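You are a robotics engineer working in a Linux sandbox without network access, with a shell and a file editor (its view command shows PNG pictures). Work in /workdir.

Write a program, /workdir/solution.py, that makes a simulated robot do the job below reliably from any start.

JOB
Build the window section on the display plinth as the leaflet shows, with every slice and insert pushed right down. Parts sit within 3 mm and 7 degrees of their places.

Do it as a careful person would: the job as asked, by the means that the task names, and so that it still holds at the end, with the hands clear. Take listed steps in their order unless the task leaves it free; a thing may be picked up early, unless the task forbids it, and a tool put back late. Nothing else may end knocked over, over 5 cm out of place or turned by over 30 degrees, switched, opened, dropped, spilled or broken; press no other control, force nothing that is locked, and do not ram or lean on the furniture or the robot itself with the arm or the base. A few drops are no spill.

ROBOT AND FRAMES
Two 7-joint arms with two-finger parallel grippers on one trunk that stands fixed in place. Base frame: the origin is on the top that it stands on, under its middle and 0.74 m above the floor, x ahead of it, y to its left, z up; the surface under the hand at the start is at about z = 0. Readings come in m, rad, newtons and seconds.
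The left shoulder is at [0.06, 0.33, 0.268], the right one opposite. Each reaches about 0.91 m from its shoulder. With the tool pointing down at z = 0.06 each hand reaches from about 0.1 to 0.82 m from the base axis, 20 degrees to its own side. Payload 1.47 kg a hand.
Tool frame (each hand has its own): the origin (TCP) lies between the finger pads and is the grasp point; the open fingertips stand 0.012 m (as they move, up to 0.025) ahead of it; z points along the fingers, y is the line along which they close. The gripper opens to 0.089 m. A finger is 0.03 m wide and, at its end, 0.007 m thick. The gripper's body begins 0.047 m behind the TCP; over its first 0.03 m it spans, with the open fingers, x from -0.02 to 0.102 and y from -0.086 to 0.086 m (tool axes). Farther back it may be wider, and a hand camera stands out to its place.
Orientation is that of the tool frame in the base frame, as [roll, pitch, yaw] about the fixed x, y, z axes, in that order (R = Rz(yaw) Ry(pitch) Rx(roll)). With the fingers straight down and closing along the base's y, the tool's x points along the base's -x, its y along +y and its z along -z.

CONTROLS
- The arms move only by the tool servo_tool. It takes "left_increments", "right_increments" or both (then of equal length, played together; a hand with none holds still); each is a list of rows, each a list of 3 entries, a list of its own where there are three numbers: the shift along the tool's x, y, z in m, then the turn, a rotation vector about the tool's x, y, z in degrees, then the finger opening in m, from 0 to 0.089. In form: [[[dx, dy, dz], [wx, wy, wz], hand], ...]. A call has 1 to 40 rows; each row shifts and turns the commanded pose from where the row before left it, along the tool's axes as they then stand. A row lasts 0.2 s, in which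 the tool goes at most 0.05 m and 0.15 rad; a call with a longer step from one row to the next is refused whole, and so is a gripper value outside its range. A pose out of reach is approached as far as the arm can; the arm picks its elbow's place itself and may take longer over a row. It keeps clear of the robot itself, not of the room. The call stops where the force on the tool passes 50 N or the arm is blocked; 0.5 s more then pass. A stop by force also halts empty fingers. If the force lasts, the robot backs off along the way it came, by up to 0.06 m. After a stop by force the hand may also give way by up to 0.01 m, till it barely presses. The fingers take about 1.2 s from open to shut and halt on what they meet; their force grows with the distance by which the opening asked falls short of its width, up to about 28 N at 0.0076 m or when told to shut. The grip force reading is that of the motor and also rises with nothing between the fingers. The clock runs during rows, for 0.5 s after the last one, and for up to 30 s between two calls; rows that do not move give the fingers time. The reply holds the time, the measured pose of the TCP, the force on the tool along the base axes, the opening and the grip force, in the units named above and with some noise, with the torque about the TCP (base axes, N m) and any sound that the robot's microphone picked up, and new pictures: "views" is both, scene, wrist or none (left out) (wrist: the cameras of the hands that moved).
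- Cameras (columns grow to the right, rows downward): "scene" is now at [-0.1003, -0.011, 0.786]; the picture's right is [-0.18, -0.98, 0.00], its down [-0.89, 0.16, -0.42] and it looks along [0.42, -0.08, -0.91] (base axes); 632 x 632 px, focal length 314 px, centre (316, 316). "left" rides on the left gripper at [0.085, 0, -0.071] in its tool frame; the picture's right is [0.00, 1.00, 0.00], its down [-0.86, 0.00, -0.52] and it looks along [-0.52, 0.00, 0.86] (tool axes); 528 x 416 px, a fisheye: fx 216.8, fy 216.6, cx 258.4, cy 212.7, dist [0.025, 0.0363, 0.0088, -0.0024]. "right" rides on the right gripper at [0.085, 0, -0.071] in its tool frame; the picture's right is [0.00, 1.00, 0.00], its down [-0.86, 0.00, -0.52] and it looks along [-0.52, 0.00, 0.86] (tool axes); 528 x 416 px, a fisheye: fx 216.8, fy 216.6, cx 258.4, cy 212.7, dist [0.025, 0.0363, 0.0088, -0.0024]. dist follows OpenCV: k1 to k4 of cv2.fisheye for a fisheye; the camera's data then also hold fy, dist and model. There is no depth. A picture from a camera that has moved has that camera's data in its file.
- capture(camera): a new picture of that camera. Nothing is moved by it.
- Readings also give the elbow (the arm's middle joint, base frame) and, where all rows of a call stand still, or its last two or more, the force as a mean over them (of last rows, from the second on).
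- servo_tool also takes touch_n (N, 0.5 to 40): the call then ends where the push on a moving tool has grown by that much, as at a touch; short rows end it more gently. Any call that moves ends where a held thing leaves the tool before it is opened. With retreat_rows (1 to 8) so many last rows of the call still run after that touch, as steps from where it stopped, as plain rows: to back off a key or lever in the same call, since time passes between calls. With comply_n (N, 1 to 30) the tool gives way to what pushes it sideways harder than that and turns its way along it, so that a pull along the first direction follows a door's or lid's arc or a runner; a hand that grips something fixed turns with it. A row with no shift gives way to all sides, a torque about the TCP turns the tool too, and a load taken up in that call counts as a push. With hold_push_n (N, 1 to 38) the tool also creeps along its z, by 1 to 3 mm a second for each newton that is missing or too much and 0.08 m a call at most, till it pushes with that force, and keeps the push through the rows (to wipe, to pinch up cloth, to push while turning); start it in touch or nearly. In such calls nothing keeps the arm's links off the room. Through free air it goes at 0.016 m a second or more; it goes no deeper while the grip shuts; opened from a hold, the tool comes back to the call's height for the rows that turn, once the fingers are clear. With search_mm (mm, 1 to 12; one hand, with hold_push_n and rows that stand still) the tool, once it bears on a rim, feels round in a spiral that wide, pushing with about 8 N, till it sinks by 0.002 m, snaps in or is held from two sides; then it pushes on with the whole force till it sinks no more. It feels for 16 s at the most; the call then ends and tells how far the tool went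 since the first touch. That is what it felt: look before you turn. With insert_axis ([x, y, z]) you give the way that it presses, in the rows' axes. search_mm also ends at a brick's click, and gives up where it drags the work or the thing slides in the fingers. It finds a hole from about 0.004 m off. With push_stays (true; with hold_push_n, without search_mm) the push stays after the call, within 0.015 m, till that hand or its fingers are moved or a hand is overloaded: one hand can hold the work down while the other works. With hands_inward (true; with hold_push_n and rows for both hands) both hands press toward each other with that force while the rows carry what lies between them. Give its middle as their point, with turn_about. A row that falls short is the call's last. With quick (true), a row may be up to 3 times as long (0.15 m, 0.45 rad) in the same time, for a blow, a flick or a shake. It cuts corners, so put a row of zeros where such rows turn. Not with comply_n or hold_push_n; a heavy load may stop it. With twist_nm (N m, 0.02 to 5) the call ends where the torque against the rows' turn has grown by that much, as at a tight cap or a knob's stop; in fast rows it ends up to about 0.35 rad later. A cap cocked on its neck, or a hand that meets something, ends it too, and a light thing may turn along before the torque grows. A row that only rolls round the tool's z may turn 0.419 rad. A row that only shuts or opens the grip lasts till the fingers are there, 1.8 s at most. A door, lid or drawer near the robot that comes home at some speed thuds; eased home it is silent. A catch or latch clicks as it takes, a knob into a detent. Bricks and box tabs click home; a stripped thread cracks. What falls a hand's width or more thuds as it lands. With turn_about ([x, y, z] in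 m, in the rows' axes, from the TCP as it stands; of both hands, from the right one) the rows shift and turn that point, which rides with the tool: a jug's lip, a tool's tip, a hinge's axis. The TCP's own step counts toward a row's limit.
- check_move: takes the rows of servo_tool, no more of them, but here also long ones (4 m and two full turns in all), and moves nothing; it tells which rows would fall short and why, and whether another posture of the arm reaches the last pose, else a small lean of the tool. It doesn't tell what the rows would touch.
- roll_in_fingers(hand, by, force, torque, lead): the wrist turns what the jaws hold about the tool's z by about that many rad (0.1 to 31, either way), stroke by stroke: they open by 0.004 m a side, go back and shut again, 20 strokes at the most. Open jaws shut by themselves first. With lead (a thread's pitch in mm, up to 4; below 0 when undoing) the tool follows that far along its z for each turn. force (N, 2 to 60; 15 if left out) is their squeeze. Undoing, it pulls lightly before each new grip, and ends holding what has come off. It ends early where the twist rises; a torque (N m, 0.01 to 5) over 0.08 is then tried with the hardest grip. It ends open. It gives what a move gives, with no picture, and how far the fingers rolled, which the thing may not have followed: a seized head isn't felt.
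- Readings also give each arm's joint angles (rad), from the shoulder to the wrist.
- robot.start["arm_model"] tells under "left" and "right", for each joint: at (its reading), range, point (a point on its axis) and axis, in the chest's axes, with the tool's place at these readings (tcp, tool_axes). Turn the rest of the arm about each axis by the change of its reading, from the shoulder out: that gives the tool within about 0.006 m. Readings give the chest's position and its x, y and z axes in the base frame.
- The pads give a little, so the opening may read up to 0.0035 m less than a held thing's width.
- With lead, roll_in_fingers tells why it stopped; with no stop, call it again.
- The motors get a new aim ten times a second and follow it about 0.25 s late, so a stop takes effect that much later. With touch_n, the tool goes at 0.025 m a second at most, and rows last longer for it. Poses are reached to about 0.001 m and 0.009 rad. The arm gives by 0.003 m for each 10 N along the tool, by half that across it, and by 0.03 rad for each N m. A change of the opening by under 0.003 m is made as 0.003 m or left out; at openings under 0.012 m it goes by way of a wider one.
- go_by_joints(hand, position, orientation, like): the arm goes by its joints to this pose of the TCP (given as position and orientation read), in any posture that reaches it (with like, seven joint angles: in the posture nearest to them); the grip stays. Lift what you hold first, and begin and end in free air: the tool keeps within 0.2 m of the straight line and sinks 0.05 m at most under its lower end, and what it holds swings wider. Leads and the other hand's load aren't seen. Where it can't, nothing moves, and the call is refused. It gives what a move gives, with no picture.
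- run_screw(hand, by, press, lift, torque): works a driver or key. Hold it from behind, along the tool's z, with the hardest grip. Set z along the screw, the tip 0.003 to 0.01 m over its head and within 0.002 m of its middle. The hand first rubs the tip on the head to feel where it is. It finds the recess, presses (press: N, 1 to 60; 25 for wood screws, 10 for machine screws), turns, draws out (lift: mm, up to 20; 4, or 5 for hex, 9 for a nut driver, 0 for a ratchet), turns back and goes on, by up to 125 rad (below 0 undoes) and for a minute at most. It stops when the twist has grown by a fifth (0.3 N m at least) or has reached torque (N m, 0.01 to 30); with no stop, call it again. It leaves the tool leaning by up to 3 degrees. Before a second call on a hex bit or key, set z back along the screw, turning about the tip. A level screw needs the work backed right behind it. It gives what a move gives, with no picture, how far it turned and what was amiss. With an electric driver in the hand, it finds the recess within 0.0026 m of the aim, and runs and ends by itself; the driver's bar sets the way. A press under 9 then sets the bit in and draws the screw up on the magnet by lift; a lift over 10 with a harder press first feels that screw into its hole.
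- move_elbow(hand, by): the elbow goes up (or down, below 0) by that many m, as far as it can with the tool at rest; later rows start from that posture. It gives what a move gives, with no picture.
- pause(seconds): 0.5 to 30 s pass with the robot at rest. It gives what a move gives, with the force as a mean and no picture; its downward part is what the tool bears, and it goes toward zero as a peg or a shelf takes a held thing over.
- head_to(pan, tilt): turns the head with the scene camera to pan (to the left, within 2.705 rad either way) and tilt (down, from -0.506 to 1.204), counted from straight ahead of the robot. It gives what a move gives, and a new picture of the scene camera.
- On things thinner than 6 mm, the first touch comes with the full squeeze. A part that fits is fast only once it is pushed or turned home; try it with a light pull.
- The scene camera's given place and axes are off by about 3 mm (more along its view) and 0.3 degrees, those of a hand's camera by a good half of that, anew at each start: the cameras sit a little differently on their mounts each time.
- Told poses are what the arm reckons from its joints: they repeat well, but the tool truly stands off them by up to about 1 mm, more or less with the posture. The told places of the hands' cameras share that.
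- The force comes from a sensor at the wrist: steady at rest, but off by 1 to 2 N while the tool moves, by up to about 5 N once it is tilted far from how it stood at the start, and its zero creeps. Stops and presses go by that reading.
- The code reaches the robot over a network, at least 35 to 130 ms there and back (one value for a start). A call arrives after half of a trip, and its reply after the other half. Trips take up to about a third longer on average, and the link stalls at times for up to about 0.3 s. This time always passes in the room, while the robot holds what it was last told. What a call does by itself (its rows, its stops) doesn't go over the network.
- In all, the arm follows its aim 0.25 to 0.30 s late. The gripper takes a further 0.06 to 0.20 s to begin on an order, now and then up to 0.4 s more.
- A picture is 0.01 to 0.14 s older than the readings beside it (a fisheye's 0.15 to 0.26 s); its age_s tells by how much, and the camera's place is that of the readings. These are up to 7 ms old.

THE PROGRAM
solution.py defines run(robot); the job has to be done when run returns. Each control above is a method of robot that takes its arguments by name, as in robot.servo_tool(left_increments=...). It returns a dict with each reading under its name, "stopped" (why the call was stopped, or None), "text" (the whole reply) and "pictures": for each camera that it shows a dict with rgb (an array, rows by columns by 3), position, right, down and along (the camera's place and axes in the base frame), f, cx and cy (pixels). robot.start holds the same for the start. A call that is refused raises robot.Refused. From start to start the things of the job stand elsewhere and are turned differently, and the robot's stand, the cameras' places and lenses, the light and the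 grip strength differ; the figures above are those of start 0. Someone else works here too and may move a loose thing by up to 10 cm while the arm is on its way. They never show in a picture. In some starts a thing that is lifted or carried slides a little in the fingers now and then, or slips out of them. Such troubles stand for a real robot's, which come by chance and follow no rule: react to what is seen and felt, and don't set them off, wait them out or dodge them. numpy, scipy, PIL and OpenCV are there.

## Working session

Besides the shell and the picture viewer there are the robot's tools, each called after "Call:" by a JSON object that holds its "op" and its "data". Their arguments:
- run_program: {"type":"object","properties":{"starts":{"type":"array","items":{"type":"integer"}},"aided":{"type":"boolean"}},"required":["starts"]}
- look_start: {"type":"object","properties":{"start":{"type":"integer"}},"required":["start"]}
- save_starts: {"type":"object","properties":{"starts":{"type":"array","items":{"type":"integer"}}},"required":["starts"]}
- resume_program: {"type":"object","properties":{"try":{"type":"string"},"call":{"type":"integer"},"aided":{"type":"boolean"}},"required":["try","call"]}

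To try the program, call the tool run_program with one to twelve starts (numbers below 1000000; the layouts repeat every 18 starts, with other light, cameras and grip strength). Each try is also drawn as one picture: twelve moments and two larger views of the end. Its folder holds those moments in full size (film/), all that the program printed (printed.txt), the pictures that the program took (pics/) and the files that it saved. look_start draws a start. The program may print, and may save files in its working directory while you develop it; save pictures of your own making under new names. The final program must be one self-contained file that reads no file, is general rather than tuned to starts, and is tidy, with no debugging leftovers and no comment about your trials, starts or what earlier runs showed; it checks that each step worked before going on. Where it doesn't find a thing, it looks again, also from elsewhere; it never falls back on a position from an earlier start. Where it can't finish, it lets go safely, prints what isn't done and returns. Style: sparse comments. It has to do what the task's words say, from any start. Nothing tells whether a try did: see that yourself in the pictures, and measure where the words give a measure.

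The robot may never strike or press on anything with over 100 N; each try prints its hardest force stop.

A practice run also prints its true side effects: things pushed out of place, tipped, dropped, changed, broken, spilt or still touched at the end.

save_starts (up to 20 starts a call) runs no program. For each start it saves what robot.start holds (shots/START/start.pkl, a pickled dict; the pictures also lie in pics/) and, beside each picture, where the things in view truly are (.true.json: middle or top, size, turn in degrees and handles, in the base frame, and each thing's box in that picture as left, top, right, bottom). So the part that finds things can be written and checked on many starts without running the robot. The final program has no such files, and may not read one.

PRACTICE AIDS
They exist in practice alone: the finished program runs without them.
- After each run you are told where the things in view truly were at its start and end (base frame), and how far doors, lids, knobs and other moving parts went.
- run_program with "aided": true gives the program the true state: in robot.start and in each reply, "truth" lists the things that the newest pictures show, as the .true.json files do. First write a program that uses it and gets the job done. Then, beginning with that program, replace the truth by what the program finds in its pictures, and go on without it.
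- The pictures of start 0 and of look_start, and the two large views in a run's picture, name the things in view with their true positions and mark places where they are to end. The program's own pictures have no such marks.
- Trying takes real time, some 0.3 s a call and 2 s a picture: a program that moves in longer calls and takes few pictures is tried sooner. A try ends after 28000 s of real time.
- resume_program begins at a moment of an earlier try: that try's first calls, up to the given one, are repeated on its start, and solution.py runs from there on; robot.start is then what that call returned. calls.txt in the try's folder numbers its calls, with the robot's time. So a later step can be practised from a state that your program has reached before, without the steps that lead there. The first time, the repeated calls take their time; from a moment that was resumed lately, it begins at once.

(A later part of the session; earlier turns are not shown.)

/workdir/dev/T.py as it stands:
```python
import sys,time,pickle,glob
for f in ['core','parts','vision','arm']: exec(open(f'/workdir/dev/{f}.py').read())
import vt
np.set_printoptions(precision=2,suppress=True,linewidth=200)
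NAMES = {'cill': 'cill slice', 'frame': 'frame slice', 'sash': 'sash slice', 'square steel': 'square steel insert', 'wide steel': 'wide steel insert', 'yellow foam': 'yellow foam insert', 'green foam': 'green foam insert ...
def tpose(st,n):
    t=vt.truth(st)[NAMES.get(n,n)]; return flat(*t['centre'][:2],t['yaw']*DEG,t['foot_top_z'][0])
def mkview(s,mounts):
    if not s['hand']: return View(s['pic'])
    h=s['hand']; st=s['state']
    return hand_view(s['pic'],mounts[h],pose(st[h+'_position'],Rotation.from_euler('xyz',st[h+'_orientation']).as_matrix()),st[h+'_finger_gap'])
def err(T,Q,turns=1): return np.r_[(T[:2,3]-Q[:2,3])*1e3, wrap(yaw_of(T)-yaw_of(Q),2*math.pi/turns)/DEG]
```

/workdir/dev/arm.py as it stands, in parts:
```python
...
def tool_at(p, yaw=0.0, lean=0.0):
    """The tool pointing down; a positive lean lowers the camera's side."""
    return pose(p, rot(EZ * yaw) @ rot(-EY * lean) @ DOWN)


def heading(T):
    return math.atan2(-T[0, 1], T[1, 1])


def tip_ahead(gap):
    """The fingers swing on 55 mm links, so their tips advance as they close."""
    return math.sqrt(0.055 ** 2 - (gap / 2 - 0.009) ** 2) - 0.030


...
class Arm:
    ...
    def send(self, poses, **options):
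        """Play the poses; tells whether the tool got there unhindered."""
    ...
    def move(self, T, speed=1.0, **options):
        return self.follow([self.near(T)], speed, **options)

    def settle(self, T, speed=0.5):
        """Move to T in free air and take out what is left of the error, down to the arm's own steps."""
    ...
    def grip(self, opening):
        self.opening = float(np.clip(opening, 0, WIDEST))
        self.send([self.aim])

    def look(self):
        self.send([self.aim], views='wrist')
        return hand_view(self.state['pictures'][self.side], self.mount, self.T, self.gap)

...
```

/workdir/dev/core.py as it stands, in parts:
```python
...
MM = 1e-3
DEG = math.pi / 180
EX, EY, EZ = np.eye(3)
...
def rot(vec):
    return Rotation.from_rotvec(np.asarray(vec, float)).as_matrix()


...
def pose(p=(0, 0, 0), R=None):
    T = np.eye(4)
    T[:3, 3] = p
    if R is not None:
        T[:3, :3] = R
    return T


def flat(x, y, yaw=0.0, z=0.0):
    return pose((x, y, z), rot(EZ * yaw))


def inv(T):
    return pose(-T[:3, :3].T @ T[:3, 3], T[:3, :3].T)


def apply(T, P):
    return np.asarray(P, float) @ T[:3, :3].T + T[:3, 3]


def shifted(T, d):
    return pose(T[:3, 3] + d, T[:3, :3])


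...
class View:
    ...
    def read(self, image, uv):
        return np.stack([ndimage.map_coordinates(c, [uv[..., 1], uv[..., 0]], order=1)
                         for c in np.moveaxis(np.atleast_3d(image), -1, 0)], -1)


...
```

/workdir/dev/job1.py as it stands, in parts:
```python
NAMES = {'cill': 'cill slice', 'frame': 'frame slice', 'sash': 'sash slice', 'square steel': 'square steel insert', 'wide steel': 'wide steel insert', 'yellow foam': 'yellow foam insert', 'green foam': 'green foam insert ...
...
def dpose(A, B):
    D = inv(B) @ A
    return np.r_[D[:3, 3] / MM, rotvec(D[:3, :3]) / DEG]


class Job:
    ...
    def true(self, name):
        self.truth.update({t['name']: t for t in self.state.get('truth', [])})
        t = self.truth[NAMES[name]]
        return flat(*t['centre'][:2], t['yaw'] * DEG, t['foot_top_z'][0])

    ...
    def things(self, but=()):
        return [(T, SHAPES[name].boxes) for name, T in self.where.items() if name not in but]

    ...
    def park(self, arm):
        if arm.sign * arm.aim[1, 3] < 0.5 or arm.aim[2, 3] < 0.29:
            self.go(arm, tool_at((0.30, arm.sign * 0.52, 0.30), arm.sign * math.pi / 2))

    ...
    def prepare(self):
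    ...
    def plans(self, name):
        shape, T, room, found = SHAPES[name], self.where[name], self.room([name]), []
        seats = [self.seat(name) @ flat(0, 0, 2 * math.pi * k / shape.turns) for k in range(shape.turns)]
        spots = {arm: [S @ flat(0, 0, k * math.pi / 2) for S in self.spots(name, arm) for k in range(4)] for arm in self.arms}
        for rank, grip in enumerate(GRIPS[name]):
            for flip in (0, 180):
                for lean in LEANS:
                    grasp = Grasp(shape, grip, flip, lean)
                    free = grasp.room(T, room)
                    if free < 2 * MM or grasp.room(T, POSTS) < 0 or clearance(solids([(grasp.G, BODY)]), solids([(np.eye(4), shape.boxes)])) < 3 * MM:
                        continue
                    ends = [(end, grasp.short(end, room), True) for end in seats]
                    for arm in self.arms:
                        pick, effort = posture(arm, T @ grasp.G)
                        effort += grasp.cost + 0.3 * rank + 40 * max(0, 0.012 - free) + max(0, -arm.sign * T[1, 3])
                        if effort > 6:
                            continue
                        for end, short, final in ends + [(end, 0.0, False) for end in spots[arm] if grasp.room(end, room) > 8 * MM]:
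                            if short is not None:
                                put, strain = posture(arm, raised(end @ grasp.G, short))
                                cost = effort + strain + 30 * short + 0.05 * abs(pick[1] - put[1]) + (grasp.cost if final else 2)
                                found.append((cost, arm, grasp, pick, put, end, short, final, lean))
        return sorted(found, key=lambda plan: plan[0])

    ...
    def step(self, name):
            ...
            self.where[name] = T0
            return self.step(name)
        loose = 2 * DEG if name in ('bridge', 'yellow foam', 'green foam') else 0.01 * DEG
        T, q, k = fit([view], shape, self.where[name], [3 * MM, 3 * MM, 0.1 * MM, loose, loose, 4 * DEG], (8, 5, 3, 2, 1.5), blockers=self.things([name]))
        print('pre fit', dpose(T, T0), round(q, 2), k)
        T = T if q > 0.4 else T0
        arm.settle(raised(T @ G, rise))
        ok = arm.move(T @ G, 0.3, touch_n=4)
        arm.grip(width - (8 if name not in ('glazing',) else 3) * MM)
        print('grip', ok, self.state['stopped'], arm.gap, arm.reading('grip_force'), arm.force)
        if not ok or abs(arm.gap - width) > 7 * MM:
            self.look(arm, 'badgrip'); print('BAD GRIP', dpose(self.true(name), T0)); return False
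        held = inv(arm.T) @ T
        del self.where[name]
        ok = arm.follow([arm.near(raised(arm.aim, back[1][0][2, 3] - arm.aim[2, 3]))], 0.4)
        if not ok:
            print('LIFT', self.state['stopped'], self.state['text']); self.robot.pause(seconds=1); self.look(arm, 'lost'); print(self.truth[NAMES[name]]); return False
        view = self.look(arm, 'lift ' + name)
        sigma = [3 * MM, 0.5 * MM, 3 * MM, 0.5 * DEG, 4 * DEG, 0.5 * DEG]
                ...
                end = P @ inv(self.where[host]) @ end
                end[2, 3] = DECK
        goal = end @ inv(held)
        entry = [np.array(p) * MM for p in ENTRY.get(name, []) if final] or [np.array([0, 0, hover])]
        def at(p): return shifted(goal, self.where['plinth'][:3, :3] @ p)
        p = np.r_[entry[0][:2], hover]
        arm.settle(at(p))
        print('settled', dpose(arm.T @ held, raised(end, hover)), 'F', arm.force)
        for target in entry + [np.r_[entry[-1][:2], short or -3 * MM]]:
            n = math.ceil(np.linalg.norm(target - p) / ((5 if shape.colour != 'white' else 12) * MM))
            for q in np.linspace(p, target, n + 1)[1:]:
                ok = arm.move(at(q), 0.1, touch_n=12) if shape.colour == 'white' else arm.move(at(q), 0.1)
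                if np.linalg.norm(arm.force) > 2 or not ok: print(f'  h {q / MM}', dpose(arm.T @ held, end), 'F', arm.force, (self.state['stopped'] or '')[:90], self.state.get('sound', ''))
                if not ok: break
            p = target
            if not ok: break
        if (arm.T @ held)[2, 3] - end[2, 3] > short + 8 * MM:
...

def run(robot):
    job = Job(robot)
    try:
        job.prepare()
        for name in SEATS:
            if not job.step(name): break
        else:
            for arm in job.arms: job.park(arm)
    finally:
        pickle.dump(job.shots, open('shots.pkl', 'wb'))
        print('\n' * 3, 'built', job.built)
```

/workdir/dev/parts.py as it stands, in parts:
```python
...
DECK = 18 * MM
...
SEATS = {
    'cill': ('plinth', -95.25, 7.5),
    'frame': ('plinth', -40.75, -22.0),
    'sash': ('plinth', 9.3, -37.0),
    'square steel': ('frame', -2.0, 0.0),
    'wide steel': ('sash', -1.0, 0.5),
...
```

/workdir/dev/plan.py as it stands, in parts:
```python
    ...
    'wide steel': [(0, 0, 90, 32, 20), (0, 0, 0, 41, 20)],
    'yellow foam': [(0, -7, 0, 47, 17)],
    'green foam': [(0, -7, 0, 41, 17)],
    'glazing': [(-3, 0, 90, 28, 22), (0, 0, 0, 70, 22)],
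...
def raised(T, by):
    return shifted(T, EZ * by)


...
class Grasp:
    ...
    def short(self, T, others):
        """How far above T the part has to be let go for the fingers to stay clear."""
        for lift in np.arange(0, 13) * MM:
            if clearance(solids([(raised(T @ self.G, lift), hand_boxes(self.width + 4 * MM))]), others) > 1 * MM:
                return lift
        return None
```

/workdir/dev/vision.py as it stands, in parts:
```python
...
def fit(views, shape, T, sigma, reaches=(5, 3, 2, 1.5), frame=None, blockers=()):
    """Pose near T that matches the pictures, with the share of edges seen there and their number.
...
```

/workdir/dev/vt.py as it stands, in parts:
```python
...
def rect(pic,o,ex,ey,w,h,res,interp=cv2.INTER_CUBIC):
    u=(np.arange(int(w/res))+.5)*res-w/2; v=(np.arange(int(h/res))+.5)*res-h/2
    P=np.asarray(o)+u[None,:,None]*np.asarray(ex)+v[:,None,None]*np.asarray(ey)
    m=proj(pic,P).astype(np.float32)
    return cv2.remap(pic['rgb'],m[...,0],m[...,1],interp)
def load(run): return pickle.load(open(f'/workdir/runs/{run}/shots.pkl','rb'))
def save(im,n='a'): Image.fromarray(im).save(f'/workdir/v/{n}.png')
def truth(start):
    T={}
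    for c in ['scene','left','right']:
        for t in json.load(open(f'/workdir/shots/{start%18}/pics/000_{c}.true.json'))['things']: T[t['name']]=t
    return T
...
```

View /workdir/runs/022_start3/film/11_249s.png

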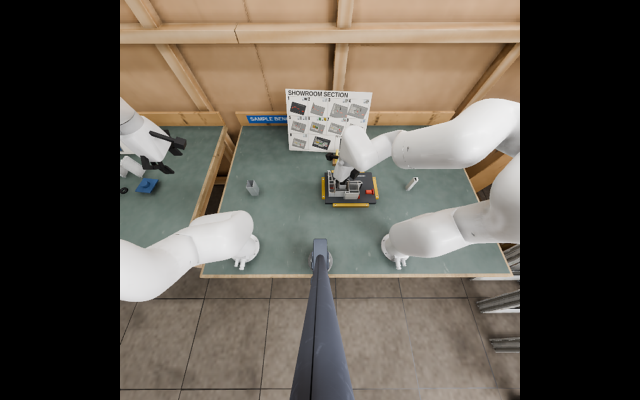

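View /workdir/v/b.png

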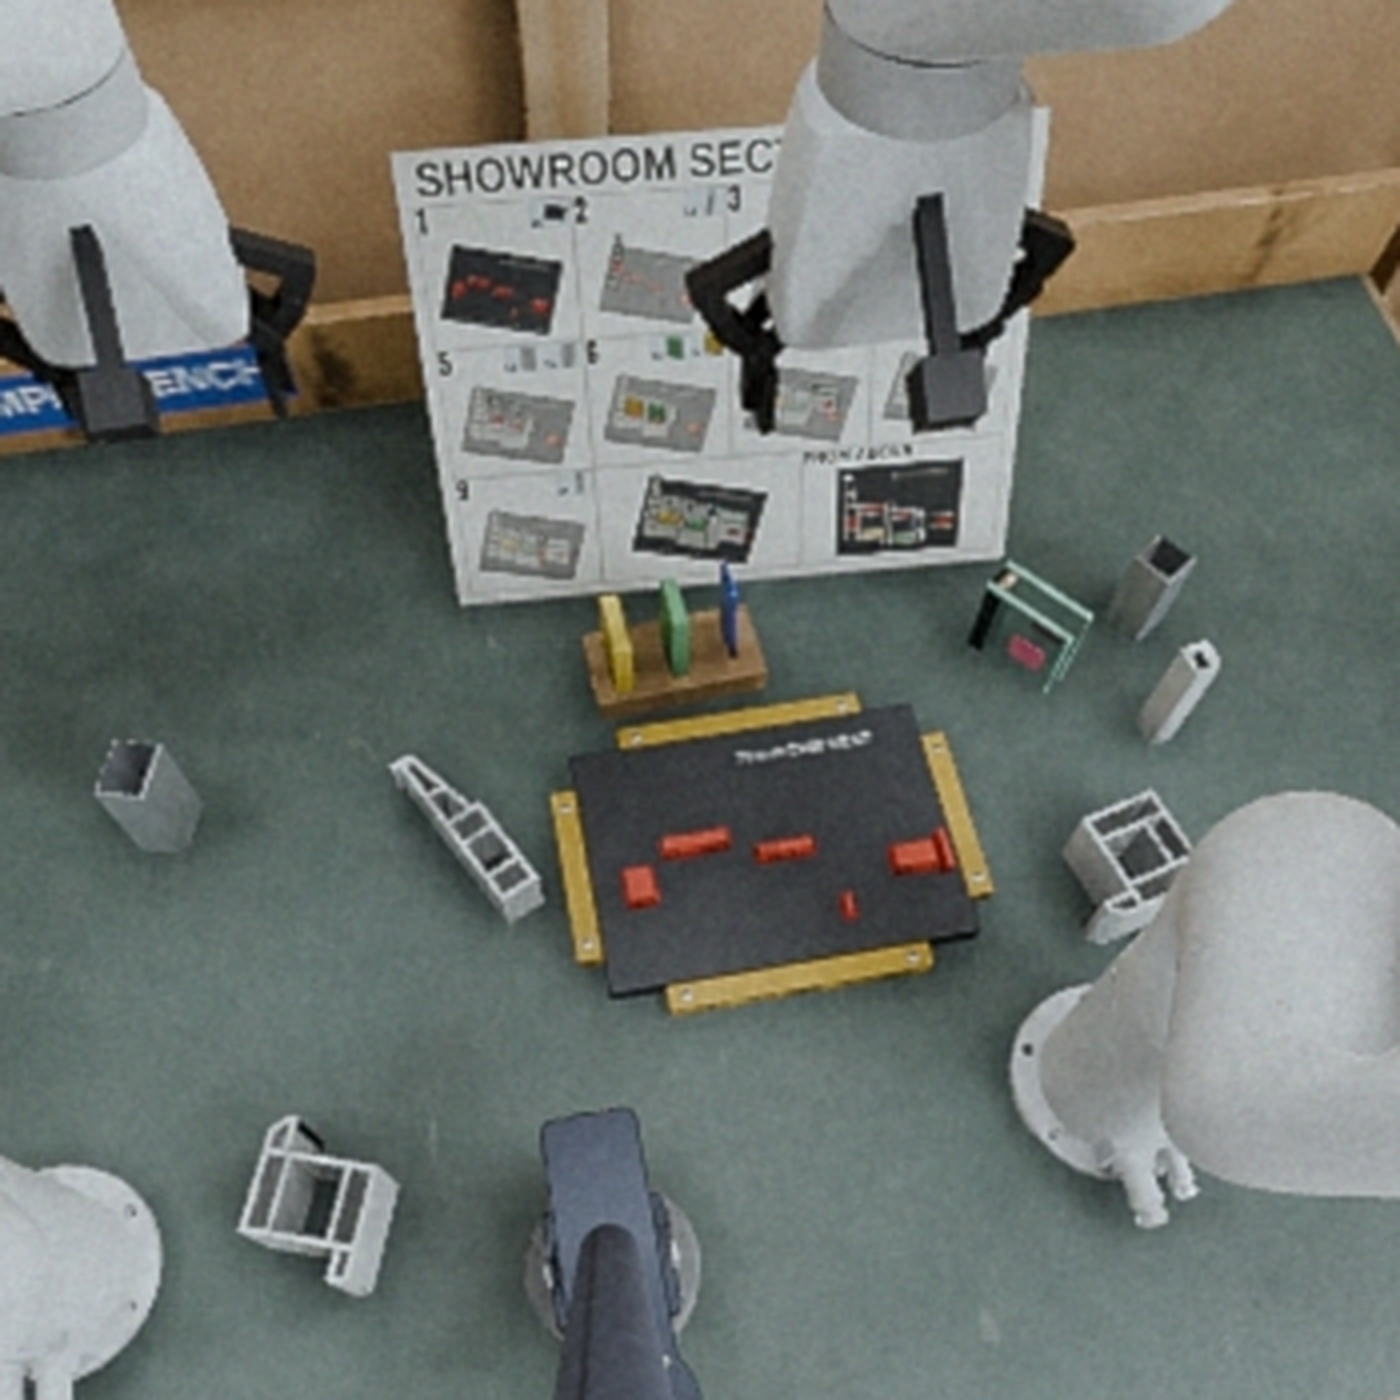

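```bash
cd /workdir/dev; python3 -c "
import vt
for r in ['002_start0','003_start1']:
    S=vt.load(r)
    print(r,[(i,s.get('tag'),s.get('hand'), [round(x,2) for x in s['pic']['position']]) for i,s in enumerate(S)])
import json
for st in range(18):
    t=vt.truth(st)
    print(st, {k.split()[0]:(v['centre'][:2],v['yaw']) for k,v in t.items() if k in ('leaflet','insert holder','display plinth','yellow foam insert','green foam insert','blue glazing bridge')})
"
```

```text
002_start0 [(0, 'leaf', 'right', [np.float64(0.46), np.float64(-0.03), np.float64(0.27)]), (1, 'leaf', 'right', [np.float64(0.45), np.float64(-0.17), np.float64(0.27)]), (2, 'leaf', 'right', [np.float64(0.44), np.float64(-0.31), np.float64(0.27)]), (3, 'leaf', 'right', [np.float64(0.4), np.float64(-0.31), np.float64(0.21)]), (4, 'leaf', 'right', [np.float64(0.41), np.float64(-0.17), np.float64(0.21)]), (5, 'leaf', 'right', [np.float64(0.42), np.float64(-0.03), np.float64(0.21)]), (6, 'plinth', 'right', [np.float64(0.21), np.float64(-0.15), np.float64(0.14)]), (7, 'plinth', 'right', [np.float64(0.21), np.float64(-0.08), np.float64(0.14)]), (8, 'plinth', 'right', [np.float64(0.21), np.float64(-0.22), np.float64(0.14)])]
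003_start1 [(0, 'wide steel insert', 'left', [np.float64(0.35), np.float64(0.35), np.float64(0.18)]), (1, 'wide steel insert', 'left', [np.float64(0.36), np.float64(0.32), np.float64(0.18)]), (2, 'wide steel insert', 'left', [np.float64(0.39), np.float64(0.32), np.float64(0.18)]), (3, 'wide steel insert', 'left', [np.float64(0.41), np.float64(0.35), np.float64(0.18)]), (4, 'sash slice', 'left', [np.float64(0.37), np.float64(0.2), np.float64(0.16)]), (5, 'sash slice', 'left', [np.float64(0.36), np.float64(0.17), np.float64(0.16)]), (6, 'sash slice', 'left', [np.float64(0.33), np.float64(0.17), np.float64(0.16)]), (7, 'sash slice', 'left', [np.float64(0.31), np.float64(0.2), np.float64(0.16)]), (8, 'cill slice', 'left', [np.float64(0.28), np.float64(0.07), np.float64(0.14)]), (9, 'cill slice', 'left', [np.float64(0.3), np.float64(0.04), np.float64(0.16)]), (10, 'cill slice', 'left', [np.float64(0.33), np.float64(0.04), np.float64(0.16)]), (11, 'cill slice', 'left', [np.float64(0.34), np.float64(0.07), np.float64(0.14)]), (12, 'frame slice', 'right', [np.float64(0.2), np.float64(-0.34), np.float64(0.15)]), (13, 'frame slice', 'right', [np.float64(0.21), np.float64(-0.31), np.float64(0.15)]), (14, 'frame slice', 'right', [np.float64(0.25), np.float64(-0.31), np.float64(0.18)]), (15, 'frame slice', 'right', [np.float64(0.27), np.float64(-0.33), np.float64(0.19)]), (16, 'square steel insert', 'right', [np.float64(0.32), np.float64(-0.54), np.float64(0.17)]), (17, 'square steel insert', 'right', [np.float64(0.31), np.float64(-0.51), np.float64(0.17)]), (18, 'square steel insert', 'right', [np.float64(0.28), np.float64(-0.51), np.float64(0.17)]), (19, 'square steel insert', 'right', [np.float64(0.26), np.float64(-0.54), np.float64(0.17)]), (20, 'bead slice', 'right', [np.float64(0.32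), np.float64(-0.41), np.float64(0.19)]), (21, 'bead slice', 'right', [np.float64(0.34), np.float64(-0.38), np.float64(0.19)]), (22, 'bead slice', 'right', [np.float64(0.37), np.float64(-0.38), np.float64(0.19)]), (23, 'bead slice', 'right', [np.float64(0.38), np.float64(-0.41), np.float64(0.19)]), (24, 'glazing slice', 'right', [np.float64(0.47), np.float64(-0.37), np.float64(0.19)]), (25, 'glazing slice', 'right', [np.float64(0.45), np.float64(-0.34), np.float64(0.19)]), (26, 'glazing slice', 'right', [np.float64(0.42), np.float64(-0.34), np.float64(0.17)]), (27, 'glazing slice', 'right', [np.float64(0.41), np.float64(-0.37), np.float64(0.17)]), (28, 'green foam insert', 'right', [np.float64(0.46), np.float64(-0.09), np.float64(0.21)]), (29, 'green foam insert', 'right', [np.float64(0.49), np.float64(-0.03), np.float64(0.21)]), (30, 'green foam insert', 'right', [np.float64(0.52), np.float64(-0.02), np.float64(0.21)]), (31, 'display plinth', 'right', [np.float64(0.39), np.float64(-0.15), np.float64(0.13)]), (32, 'display plinth', 'right', [np.float64(0.38), np.float64(-0.12), np.float64(0.13)]), (33, 'display plinth', 'right', [np.float64(0.34), np.float64(-0.12), np.float64(0.15)]), (34, 'display plinth', 'right', [np.float64(0.33), np.float64(-0.15), np.float64(0.15)])]
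0 {'yellow': ([0.416, -0.071], 3.0), 'green': ([0.418, -0.113], 3.0), 'blue': ([0.421, -0.153], -87.0), 'display': ([0.26, -0.15], -90.0), 'insert': ([0.418, -0.113], -87.0), 'leaflet': ([0.584, -0.181], -94.0)}
1 {'yellow': ([0.516, -0.043], 5.0), 'green': ([0.52, -0.085], 5.0), 'blue': ([0.523, -0.125], -85.0), 'display': ([0.36, -0.15], -90.0), 'insert': ([0.52, -0.085], -85.0), 'leaflet': ([0.693, -0.207], -93.0)}
2 {'yellow': ([0.328, -0.085], -6.0), 'green': ([0.324, -0.127], -6.0), 'blue': ([0.32, -0.167], -96.0), 'leaflet': ([0.503, -0.229], -92.0), 'insert': ([0.324, -0.127], -96.0), 'display': ([0.16, -0.1], -90.0)}
3 {'yellow': ([0.534, -0.091], -4.0), 'green': ([0.531, -0.133], -4.0), 'blue': ([0.528, -0.172], -94.0), 'display': ([0.36, -0.15], -90.0), 'insert': ([0.531, -0.133], -94.0), 'leaflet': ([0.698, -0.039], -94.0)}
4 {'yellow': ([0.465, -0.028], 0.0), 'green': ([0.465, -0.07], 0.0), 'blue': ([0.465, -0.11], -90.0), 'display': ([0.31, -0.1], -90.0), 'insert': ([0.465, -0.07], -90.0), 'leaflet': ([0.631, -0.091], -84.0)}
5 {'yellow': ([0.529, -0.072], -3.0), 'green': ([0.526, -0.114], -3.0), 'blue': ([0.524, -0.154], -93.0), 'leaflet': ([0.694, -0.266], -95.0), 'insert': ([0.526, -0.114], -93.0), 'display': ([0.36, -0.15], -90.0)}
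6 {'yellow': ([0.546, -0.044], -3.0), 'green': ([0.544, -0.086], -3.0), 'blue': ([0.542, -0.126], -93.0), 'insert': ([0.544, -0.086], -93.0), 'display': ([0.36, -0.05], -90.0), 'leaflet': ([0.709, 0.076], -89.0)}
7 {'yellow': ([0.497, -0.077], 8.0), 'green': ([0.502, -0.119], 8.0), 'blue': ([0.508, -0.158], -82.0), 'display': ([0.31, -0.1], -90.0), 'insert': ([0.502, -0.119], -82.0), 'leaflet': ([0.663, -0.151], -89.0)}
8 {'yellow': ([0.528, -0.025], -3.0), 'green': ([0.526, -0.067], -3.0), 'blue': ([0.523, -0.106], -93.0), 'display': ([0.36, -0.05], -90.0), 'insert': ([0.526, -0.067], -93.0), 'leaflet': ([0.704, -0.114], -87.0)}
9 {'yellow': ([0.515, 0.022], 0.0), 'green': ([0.515, -0.02], 0.0), 'blue': ([0.515, -0.06], -90.0), 'display': ([0.36, -0.05], -90.0), 'insert': ([0.515, -0.02], -90.0), 'leaflet': ([0.684, -0.109], -97.0)}
10 {'yellow': ([0.465, -0.028], 0.0), 'green': ([0.465, -0.07], 0.0), 'blue': ([0.465, -0.11], -90.0), 'leaflet': ([0.64, -0.166], -81.0), 'insert': ([0.465, -0.07], -90.0), 'display': ([0.31, -0.1], -90.0)}
11 {'yellow': ([0.42, 0.054], -1.0), 'green': ([0.419, 0.012], -1.0), 'blue': ([0.419, -0.028], -91.0), 'leaflet': ([0.589, -0.091], -84.0)}
12 {'yellow': ([0.421, 0.109], 5.0), 'green': ([0.425, 0.067], 5.0), 'blue': ([0.428, 0.027], -85.0), 'leaflet': ([0.594, 0.046], -87.0), 'insert': ([0.425, 0.067], -85.0), 'display': ([0.26, -0.05], -90.0)}
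13 {'yellow': ([0.536, -0.159], -15.0), 'green': ([0.525, -0.2], -15.0), 'blue': ([0.515, -0.238], -105.0), 'display': ([0.36, -0.15], -90.0), 'insert': ([0.525, -0.2], -105.0), 'leaflet': ([0.707, -0.219], -85.0)}
14 {'yellow': ([0.423, -0.062], 1.0), 'green': ([0.424, -0.104], 1.0), 'blue': ([0.424, -0.144], -89.0), 'insert': ([0.424, -0.104], -89.0), 'leaflet': ([0.58, -0.082], -87.0), 'display': ([0.26, -0.1], -90.0)}
15 {'yellow': ([0.477, -0.085], -9.0), 'green': ([0.47, -0.127], -9.0), 'blue': ([0.463, -0.166], -99.0), 'display': ([0.31, -0.05], -90.0), 'insert': ([0.47, -0.127], -99.0), 'leaflet': ([0.635, -0.096], -88.0)}
16 {'yellow': ([0.515, 0.022], 0.0), 'green': ([0.515, -0.02], 0.0), 'blue': ([0.515, -0.06], -90.0), 'display': ([0.36, -0.05], -90.0), 'insert': ([0.515, -0.02], -90.0), 'leaflet': ([0.668, 0.039], -87.0)}
17 {'yellow': ([0.464, -0.016], 0.0), 'green': ([0.464, -0.058], 0.0), 'blue': ([0.464, -0.098], -90.0), 'insert': ([0.464, -0.058], -90.0), 'leaflet': ([0.642, -0.132], -99.0), 'display': ([0.31, -0.1], -90.0)}
```

```bash
cd /workdir/dev; cat > t4.py <<'E'
exec(open('T.py').read())
S=vt.load('002_start0')
L=tpose(0,'leaflet')@pose((0,-0.0965,0),rot(EX*62*DEG))
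ims=[]
for k,cx in ((5,-0.13),(4,0),(3,0.13)):
    ims.append(vt.rect(S[k]['pic'],apply(L,(cx,0.10,0)),L[:3,0],-L[:3,1],0.16,0.2,0.00027))
vt.save(np.hstack(ims))
E
python3 t4.py
```

```text
(no output)
```

View /workdir/v/a.png

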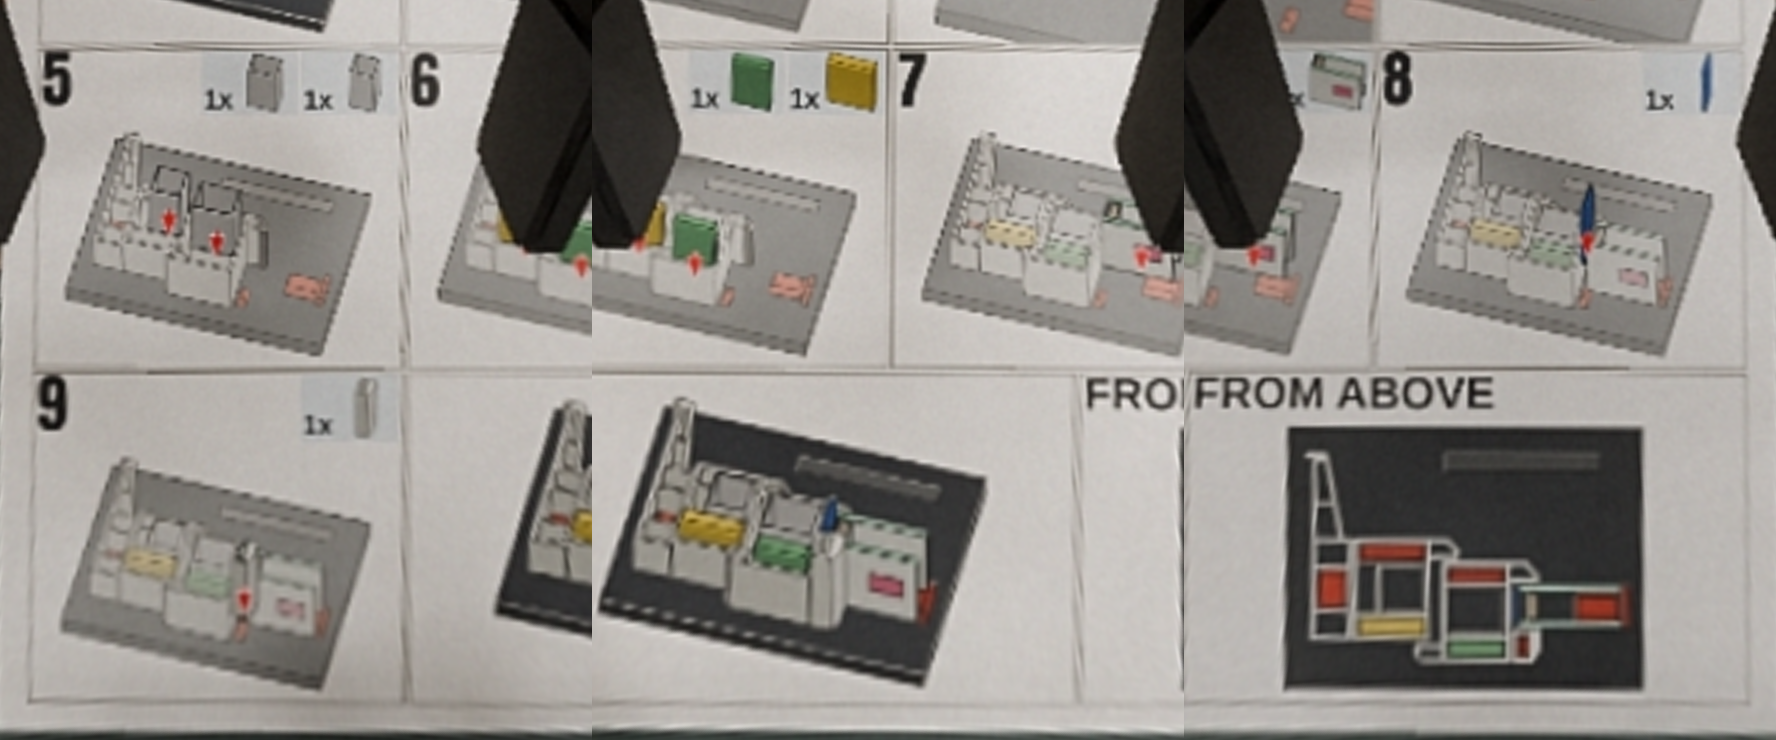

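```bash
cd /workdir/dev; python3 - <<'E'
import re
s=open('plan.py').read()
s=s.replace("""    'yellow foam': [(0, -7, 0, 47, 17)],
    'green foam': [(0, -7, 0, 41, 17)],""","""    'yellow foam': [(0, 0, 90, 12, 20)],
    'green foam': [(0, 0, 90, 11.5, 20)],""")
s=s.replace("np.arange(0, 13) * MM","np.arange(0, 31) * MM")
open('plan.py','w').write(s)

s=open('job1.py').read()
a=s.index("        for target in entry + [np.r_[entry[-1][:2], short or -3 * MM]]:")
b=s.index("def run(robot):")
new='''        insert = host != 'plinth' and final
        if insert:
            depth = mouth - DECK - 22 * MM
            self.push(arm, at(np.array([0, 0, max(short, depth)])), 24, end @ inv(held))
        else:
            for target in entry + [np.r_[entry[-1][:2], short or -3 * MM]]:
                n = math.ceil(np.linalg.norm(target - p) / ((6 if name in ('bridge', 'bead', 'glazing') else 30) * MM))
                for q in np.linspace(p, target, n + 1)[1:]:
                    ok = arm.move(at(q), 0.1, touch_n=8)
                    if np.linalg.norm(arm.force) > 2 or not ok: print(f'  h {q / MM}', dpose(arm.T @ held, end), 'F', arm.force, (self.state['stopped'] or '')[:90], self.state.get('sound', ''))
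                    if not ok: break
                p = target
                if not ok: break
            if (arm.T @ held)[2, 3] - end[2, 3] > short + 8 * MM:
                print('STUCK', dpose(arm.T @ held, end)); self.look(arm, 'stuck')
                return False
        arm.settle(arm.T, 0.2)
        self.look(arm, 'in ' + name)
        print('before release', dpose(self.true(name), self.true('plinth') @ flat(0, 0, 0, DECK)), self.truth[NAMES[name]]['tilt'], self.truth[NAMES[name]]['foot_top_z'], arm.force)
        arm.grip(width + 4 * MM)
        arm.settle(raised(goal, (hover if insert else short) + rise))
        view = self.look(arm, 'after ' + name)
        T, q, k = fit([view], shape, end, [2 * MM, 2 * MM, 3 * MM, DEG, DEG, 2 * DEG], (8, 5, 3, 2, 1.5), blockers=self.things())
        print('after', dpose(T, end), round(q, 2), k, 'truth', dpose(self.true(name), self.true('plinth') @ flat(0, 0, 0, DECK)), self.truth[NAMES[name]]['tilt'], self.truth[NAMES[name]]['foot_top_z'])
        self.where[name] = end
        if not final: return self.step(name)
        self.built.append(name)
        if self.truth[NAMES[name]]['foot_top_z'][0] > 0.0185:
            gap, angle = {'square steel': (0.023, 45), 'wide steel': (0.031, 45)}.get(name, (0, 0))
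            top = apply(end, (0, 0, shape.height))
            if 'foam' in name: top += self.where['plinth'][:3, 1] * -MM
            arm.grip(gap)
            P = tool_at(top + EZ * tip_ahead(gap), heading(goal) + angle * DEG)
            h = self.truth[NAMES[name]]['foot_top_z'][0] - DECK
            arm.settle(raised(P, h + 8 * MM))
            self.push(arm, raised(P, -2 * MM), 40, P)
            arm.settle(raised(P, 0.04))
            self.look(arm, 'pressed ' + name)
            print('truth', dpose(self.true(name), self.true('plinth') @ flat(0, 0, 0, DECK)), self.truth[NAMES[name]]['tilt'], self.truth[NAMES[name]]['foot_top_z'])
        return True

    def push(self, arm, goal, limit, ref):
        zero = arm.force
        for k in range(60):
            d = goal[:3, 3] - arm.T[:3, 3]
            if d[2] > -0.7 * MM or (arm.force - zero)[2] > limit: break
            d[2] = max(d[2] - 0.5 * MM, -4 * MM)
            ok = arm.send([shifted(arm.aim, d / 2), shifted(arm.aim, d), shifted(arm.aim, d)])
            print('   push', (arm.T[:3, 3] - ref[:3, 3]) / MM, arm.force - zero, round(arm.gap / MM, 1), (self.state['stopped'] or '')[:50], self.state.get('sound', ''))
            if not ok: break


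class Counter:
    def __init__(self, robot):
        self.robot, self.n, self.start, self.Refused = robot, 0, robot.start, robot.Refused
    def __getattr__(self, k):
        def call(**kw):
            self.n += 1
            return getattr(self.robot, k)(**kw)
        return call


def run(robot):
    import glob
    robot = Counter(robot)
    job = Job(robot)
    try:
        if robot.start['time'] > 0:
            f = sorted(glob.glob(f'/workdir/runs/*/snap_*_{robot.start["time"]:.1f}.pkl'))[-1]
            robot.n = int(f.split('_')[-2])
            mine, arms = pickle.load(open(f, 'rb'))
            job.__dict__.update(mine)
            for arm, d in zip(job.arms, arms): arm.__dict__.update(d)
        else:
            job.prepare()
        for name in SEATS:
            if name in job.built: continue
            pickle.dump(({k: v for k, v in job.__dict__.items() if k not in ('robot', 'state', 'arms', 'shots')},
                         [{k: v for k, v in a.__dict__.items() if k not in ('robot', 'state')} for a in job.arms]),
                        open(f'snap_{name.replace(" ", "")}_{robot.n}_{job.state["time"]:.1f}.pkl', 'wb'))
            if not job.step(name): break
        else:
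            for arm in job.arms: job.park(arm)
    finally:
        pickle.dump(job.shots, open('shots.pkl', 'wb'))
        print('\\n' * 3, 'built', job.built)
'''
s=s[:a]+new
s=s.replace("arm.grip(width - (8 if name not in ('glazing',) else 3) * MM)","arm.grip(0 if 'foam' in name else width - (8 if name not in ('glazing',) else 3) * MM)")
s=s.replace("abs(arm.gap - width) > 7 * MM","abs(arm.gap - width) > 10 * MM")
s=s.replace("if short is not None:","if short is not None and (short < 13 * MM or SEATS[name][0] != 'plinth'):")
s=s.replace("cost = effort + strain + 30 * short","cost = effort + strain + 10 * short")
open('job1.py','w').write(s)
E
cat core.py parts.py vision.py arm.py plan.py job1.py > ../solution.py; python3 -m py_compile ../solution.py; rm -rf ../__pycache__
```

```text
(no output)
```

Call:
{"op": "run_program", "data": {"starts": [3], "aided": true}}

```text
start 3: the program ran to its end; ended at 415 s after 294 calls; force stops 0; side effects: cut glass is still touched; picture: runs/023_start3/film.png
truly, at the start (base frame, m): cill slice middle [0.297, 0.078, 0.02], turned -57.0 degrees; frame slice middle [0.285, -0.384, 0.025], turned 80.0 degrees; sash slice middle [0.388, 0.241, 0.03], turned -56.0 degrees; bead slice middle [0.358, -0.453, 0.045], turned -91.0 degrees; glazing slice middle [0.555, -0.292, 0.038], turned -90.0 degrees; square steel insert middle [0.433, -0.504, 0.037], turned -10.0 degrees; wide steel insert middle [0.339, 0.328, 0.042], turned -179.0 degrees; yellow foam insert middle [0.534, -0.091, 0.04], turned -4.0 degrees; green foam insert middle [0.531, -0.133, 0.045], turned -4.0 degrees; blue glazing bridge middle [0.528, -0.172, 0.052], turned -94.0 degrees; display plinth middle [0.36, -0.15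, 0.016], turned -90.0 degrees; insert holder middle [0.531, -0.133, 0.011], turned -94.0 degrees; leaflet middle [0.698, -0.039, 0.133], turned -94.0 degrees
truly, at the end (base frame, m): cill slice middle [0.367, -0.053, 0.038], turned -88.0 degrees; frame slice middle [0.323, -0.115, 0.049], turned -80.0 degrees; sash slice middle [0.313, -0.16, 0.054], turned -83.0 degrees; bead slice middle [0.358, -0.453, 0.045], turned -91.0 degrees; glazing slice middle [0.324, -0.223, 0.125], turned -90.0 degrees; square steel insert middle [0.32, -0.114, 0.06], turned 10.0 degrees; wide steel insert middle [0.14, -0.208, 0.016], turned 14.0 degrees; yellow foam insert middle [0.287, 0.157, 0.006], turned -173.0 degrees; green foam insert middle [0.211, -0.16, 0.006], turned 163.0 degrees; blue glazing bridge middle [0.528, -0.171, 0.052], turned -95.0 degrees; display plinth middle [0.36, -0.15, 0.016], turned -90.0 degrees; insert holder middle [0.531, -0.132, 0.011], turned -95.0 degrees; leaflet middle [0.698, -0.039, 0.133], turned -94.0 degrees
 12 0.0075
host [ 0.51 -0.09  0.05 -0.    0.    0.11] 0.1 252
settled [-0.09 -0.8  -0.13 -0.12  0.05  0.2 ] F [-0.5 -0.1  1. ]
   push [-0.41 -0.02 53.36] [0.4 0.2 2.2] 7.5  
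   push [ 0.49  1.58 52.66] [-2.2 -0.2  9.7] 7.5  
   push [ 0.99  0.88 52.36] [-4.3  1.1 16.3] 7.5  
   push [ 1.19  1.38 52.06] [-3.5  1.2 22.5] 7.5  
   push [ 1.29  1.08 51.96] [-4.8  2.3 27.1] 7.5  
before release [-77. -46.  53.   0.   0. 180.] 15 [0.071, 0.15] [-0.5 -1.2  1.6]
after [ 0.07  2.29  0.32 -0.65  0.03 -0.66] 0.05 91 truth [-307.  -73.  -18.    0.    0.  -83.] 90 [0.0, 0.013]
--- green foam: 2 checks right cost 0.71 lean 0 w 0.0115 yaw -184->-90 short 26 final True t 356.8
pre fit [-2.75 -0.2  -0.   -0.51  1.69  0.7 ] 0.54 160
grip True None 0.0073 27.8 [ 0.1 -0.5  0.3]
lift held [ -1.96   0.56   8.96   0.38 -18.54   0.37] 0.47 97 vs truth [-32.25  -0.37  -3.09  -0.17  20.62   0.2 ] 0.0073
hover held [-0.69 -0.54  5.89  0.16 -8.82 -0.13] 0.49 100 vs truth [-28.25   0.52 -12.69   0.68   8.94  -0.04] 20 0.0073
host [ 0.69 -2.05  0.09  0.    0.    1.38] 0.21 394
settled [-0.12  0.17  0.29  0.09  0.06 -0.  ] F [-1.1 -0.9  1.1]
   push [ 0.39 -0.02 86.1 ] [ 0.1  0.2 -0.1] 7.3  
   push [ 0.19 -0.32 81.4 ] [ 0.2  0.3 -0.1] 7.3  
   push [-0.51 -0.02 78.5 ] [0.3 0.1 0.1] 7.3  
   push [-0.11  0.28 74.1 ] [0.3 0.2 0.3] 7.3  
   push [ 0.19  0.08 69.7 ] [ 0.   0.2 -0.3] 7.3  
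   push [ 0.19  0.08 65.9 ] [ 0.3 -0.1  0. ] 7.3  
   push [-0.11 -0.22 61.7 ] [ 0.1  0.2 -0.2] 7.3  
before release [-11. -62.  77.   0.   0. 180.] 29 [0.095, 0.185] [-1.  -0.8  1. ]
after [ 0.58  1.22 -0.95 -0.25  0.19  2.76] 0.29 80 truth [  10. -149.  -18.   -0.   -0. -107.] 90 [0.0, 0.012]
--- glazing: 2 checks right cost 0.00 lean 0 w 0.028 yaw -90->-90 short 0 final True t 393.3
pre fit [-0.42 -0.64  0.01  0.    0.   -0.4 ] 0.58 321
grip True None 0.0281 16.1 [ 0.4 -0.2  0.6]
lift held [ 0.58 -1.2   0.45  0.02 -0.47  0.14] 0.41 297 vs truth [-0.06 -0.89  0.1  -0.02 -0.47 -0.54] 0.0281
hover held [-0.47 -0.16  0.05 -0.11  0.24 -0.03] 0.47 297 vs truth [-0.68 -0.02 -0.21  0.49  0.69 -0.11] 1 0.0281
host [0. 0. 0. 0. 0. 0.] 0.0 0
settled [-2.11 -1.67  2.52  0.38  0.06 -0.23] F [-3.6 -4.1 16. ]
  h [-1.5  -2.5  60.33] [-1.23 -1.98 66.14  0.08 -0.28 -0.17] F [ 0.6 -0.2 -0.6] stopped in row 3 (right hand): the force on the tool changed by as much as was asked; the  
STUCK [-1.23 -1.98 66.14  0.08 -0.28 -0.17]



 built ['cill', 'frame', 'sash', 'square steel', 'wide steel', 'yellow foam', 'green foam']
```

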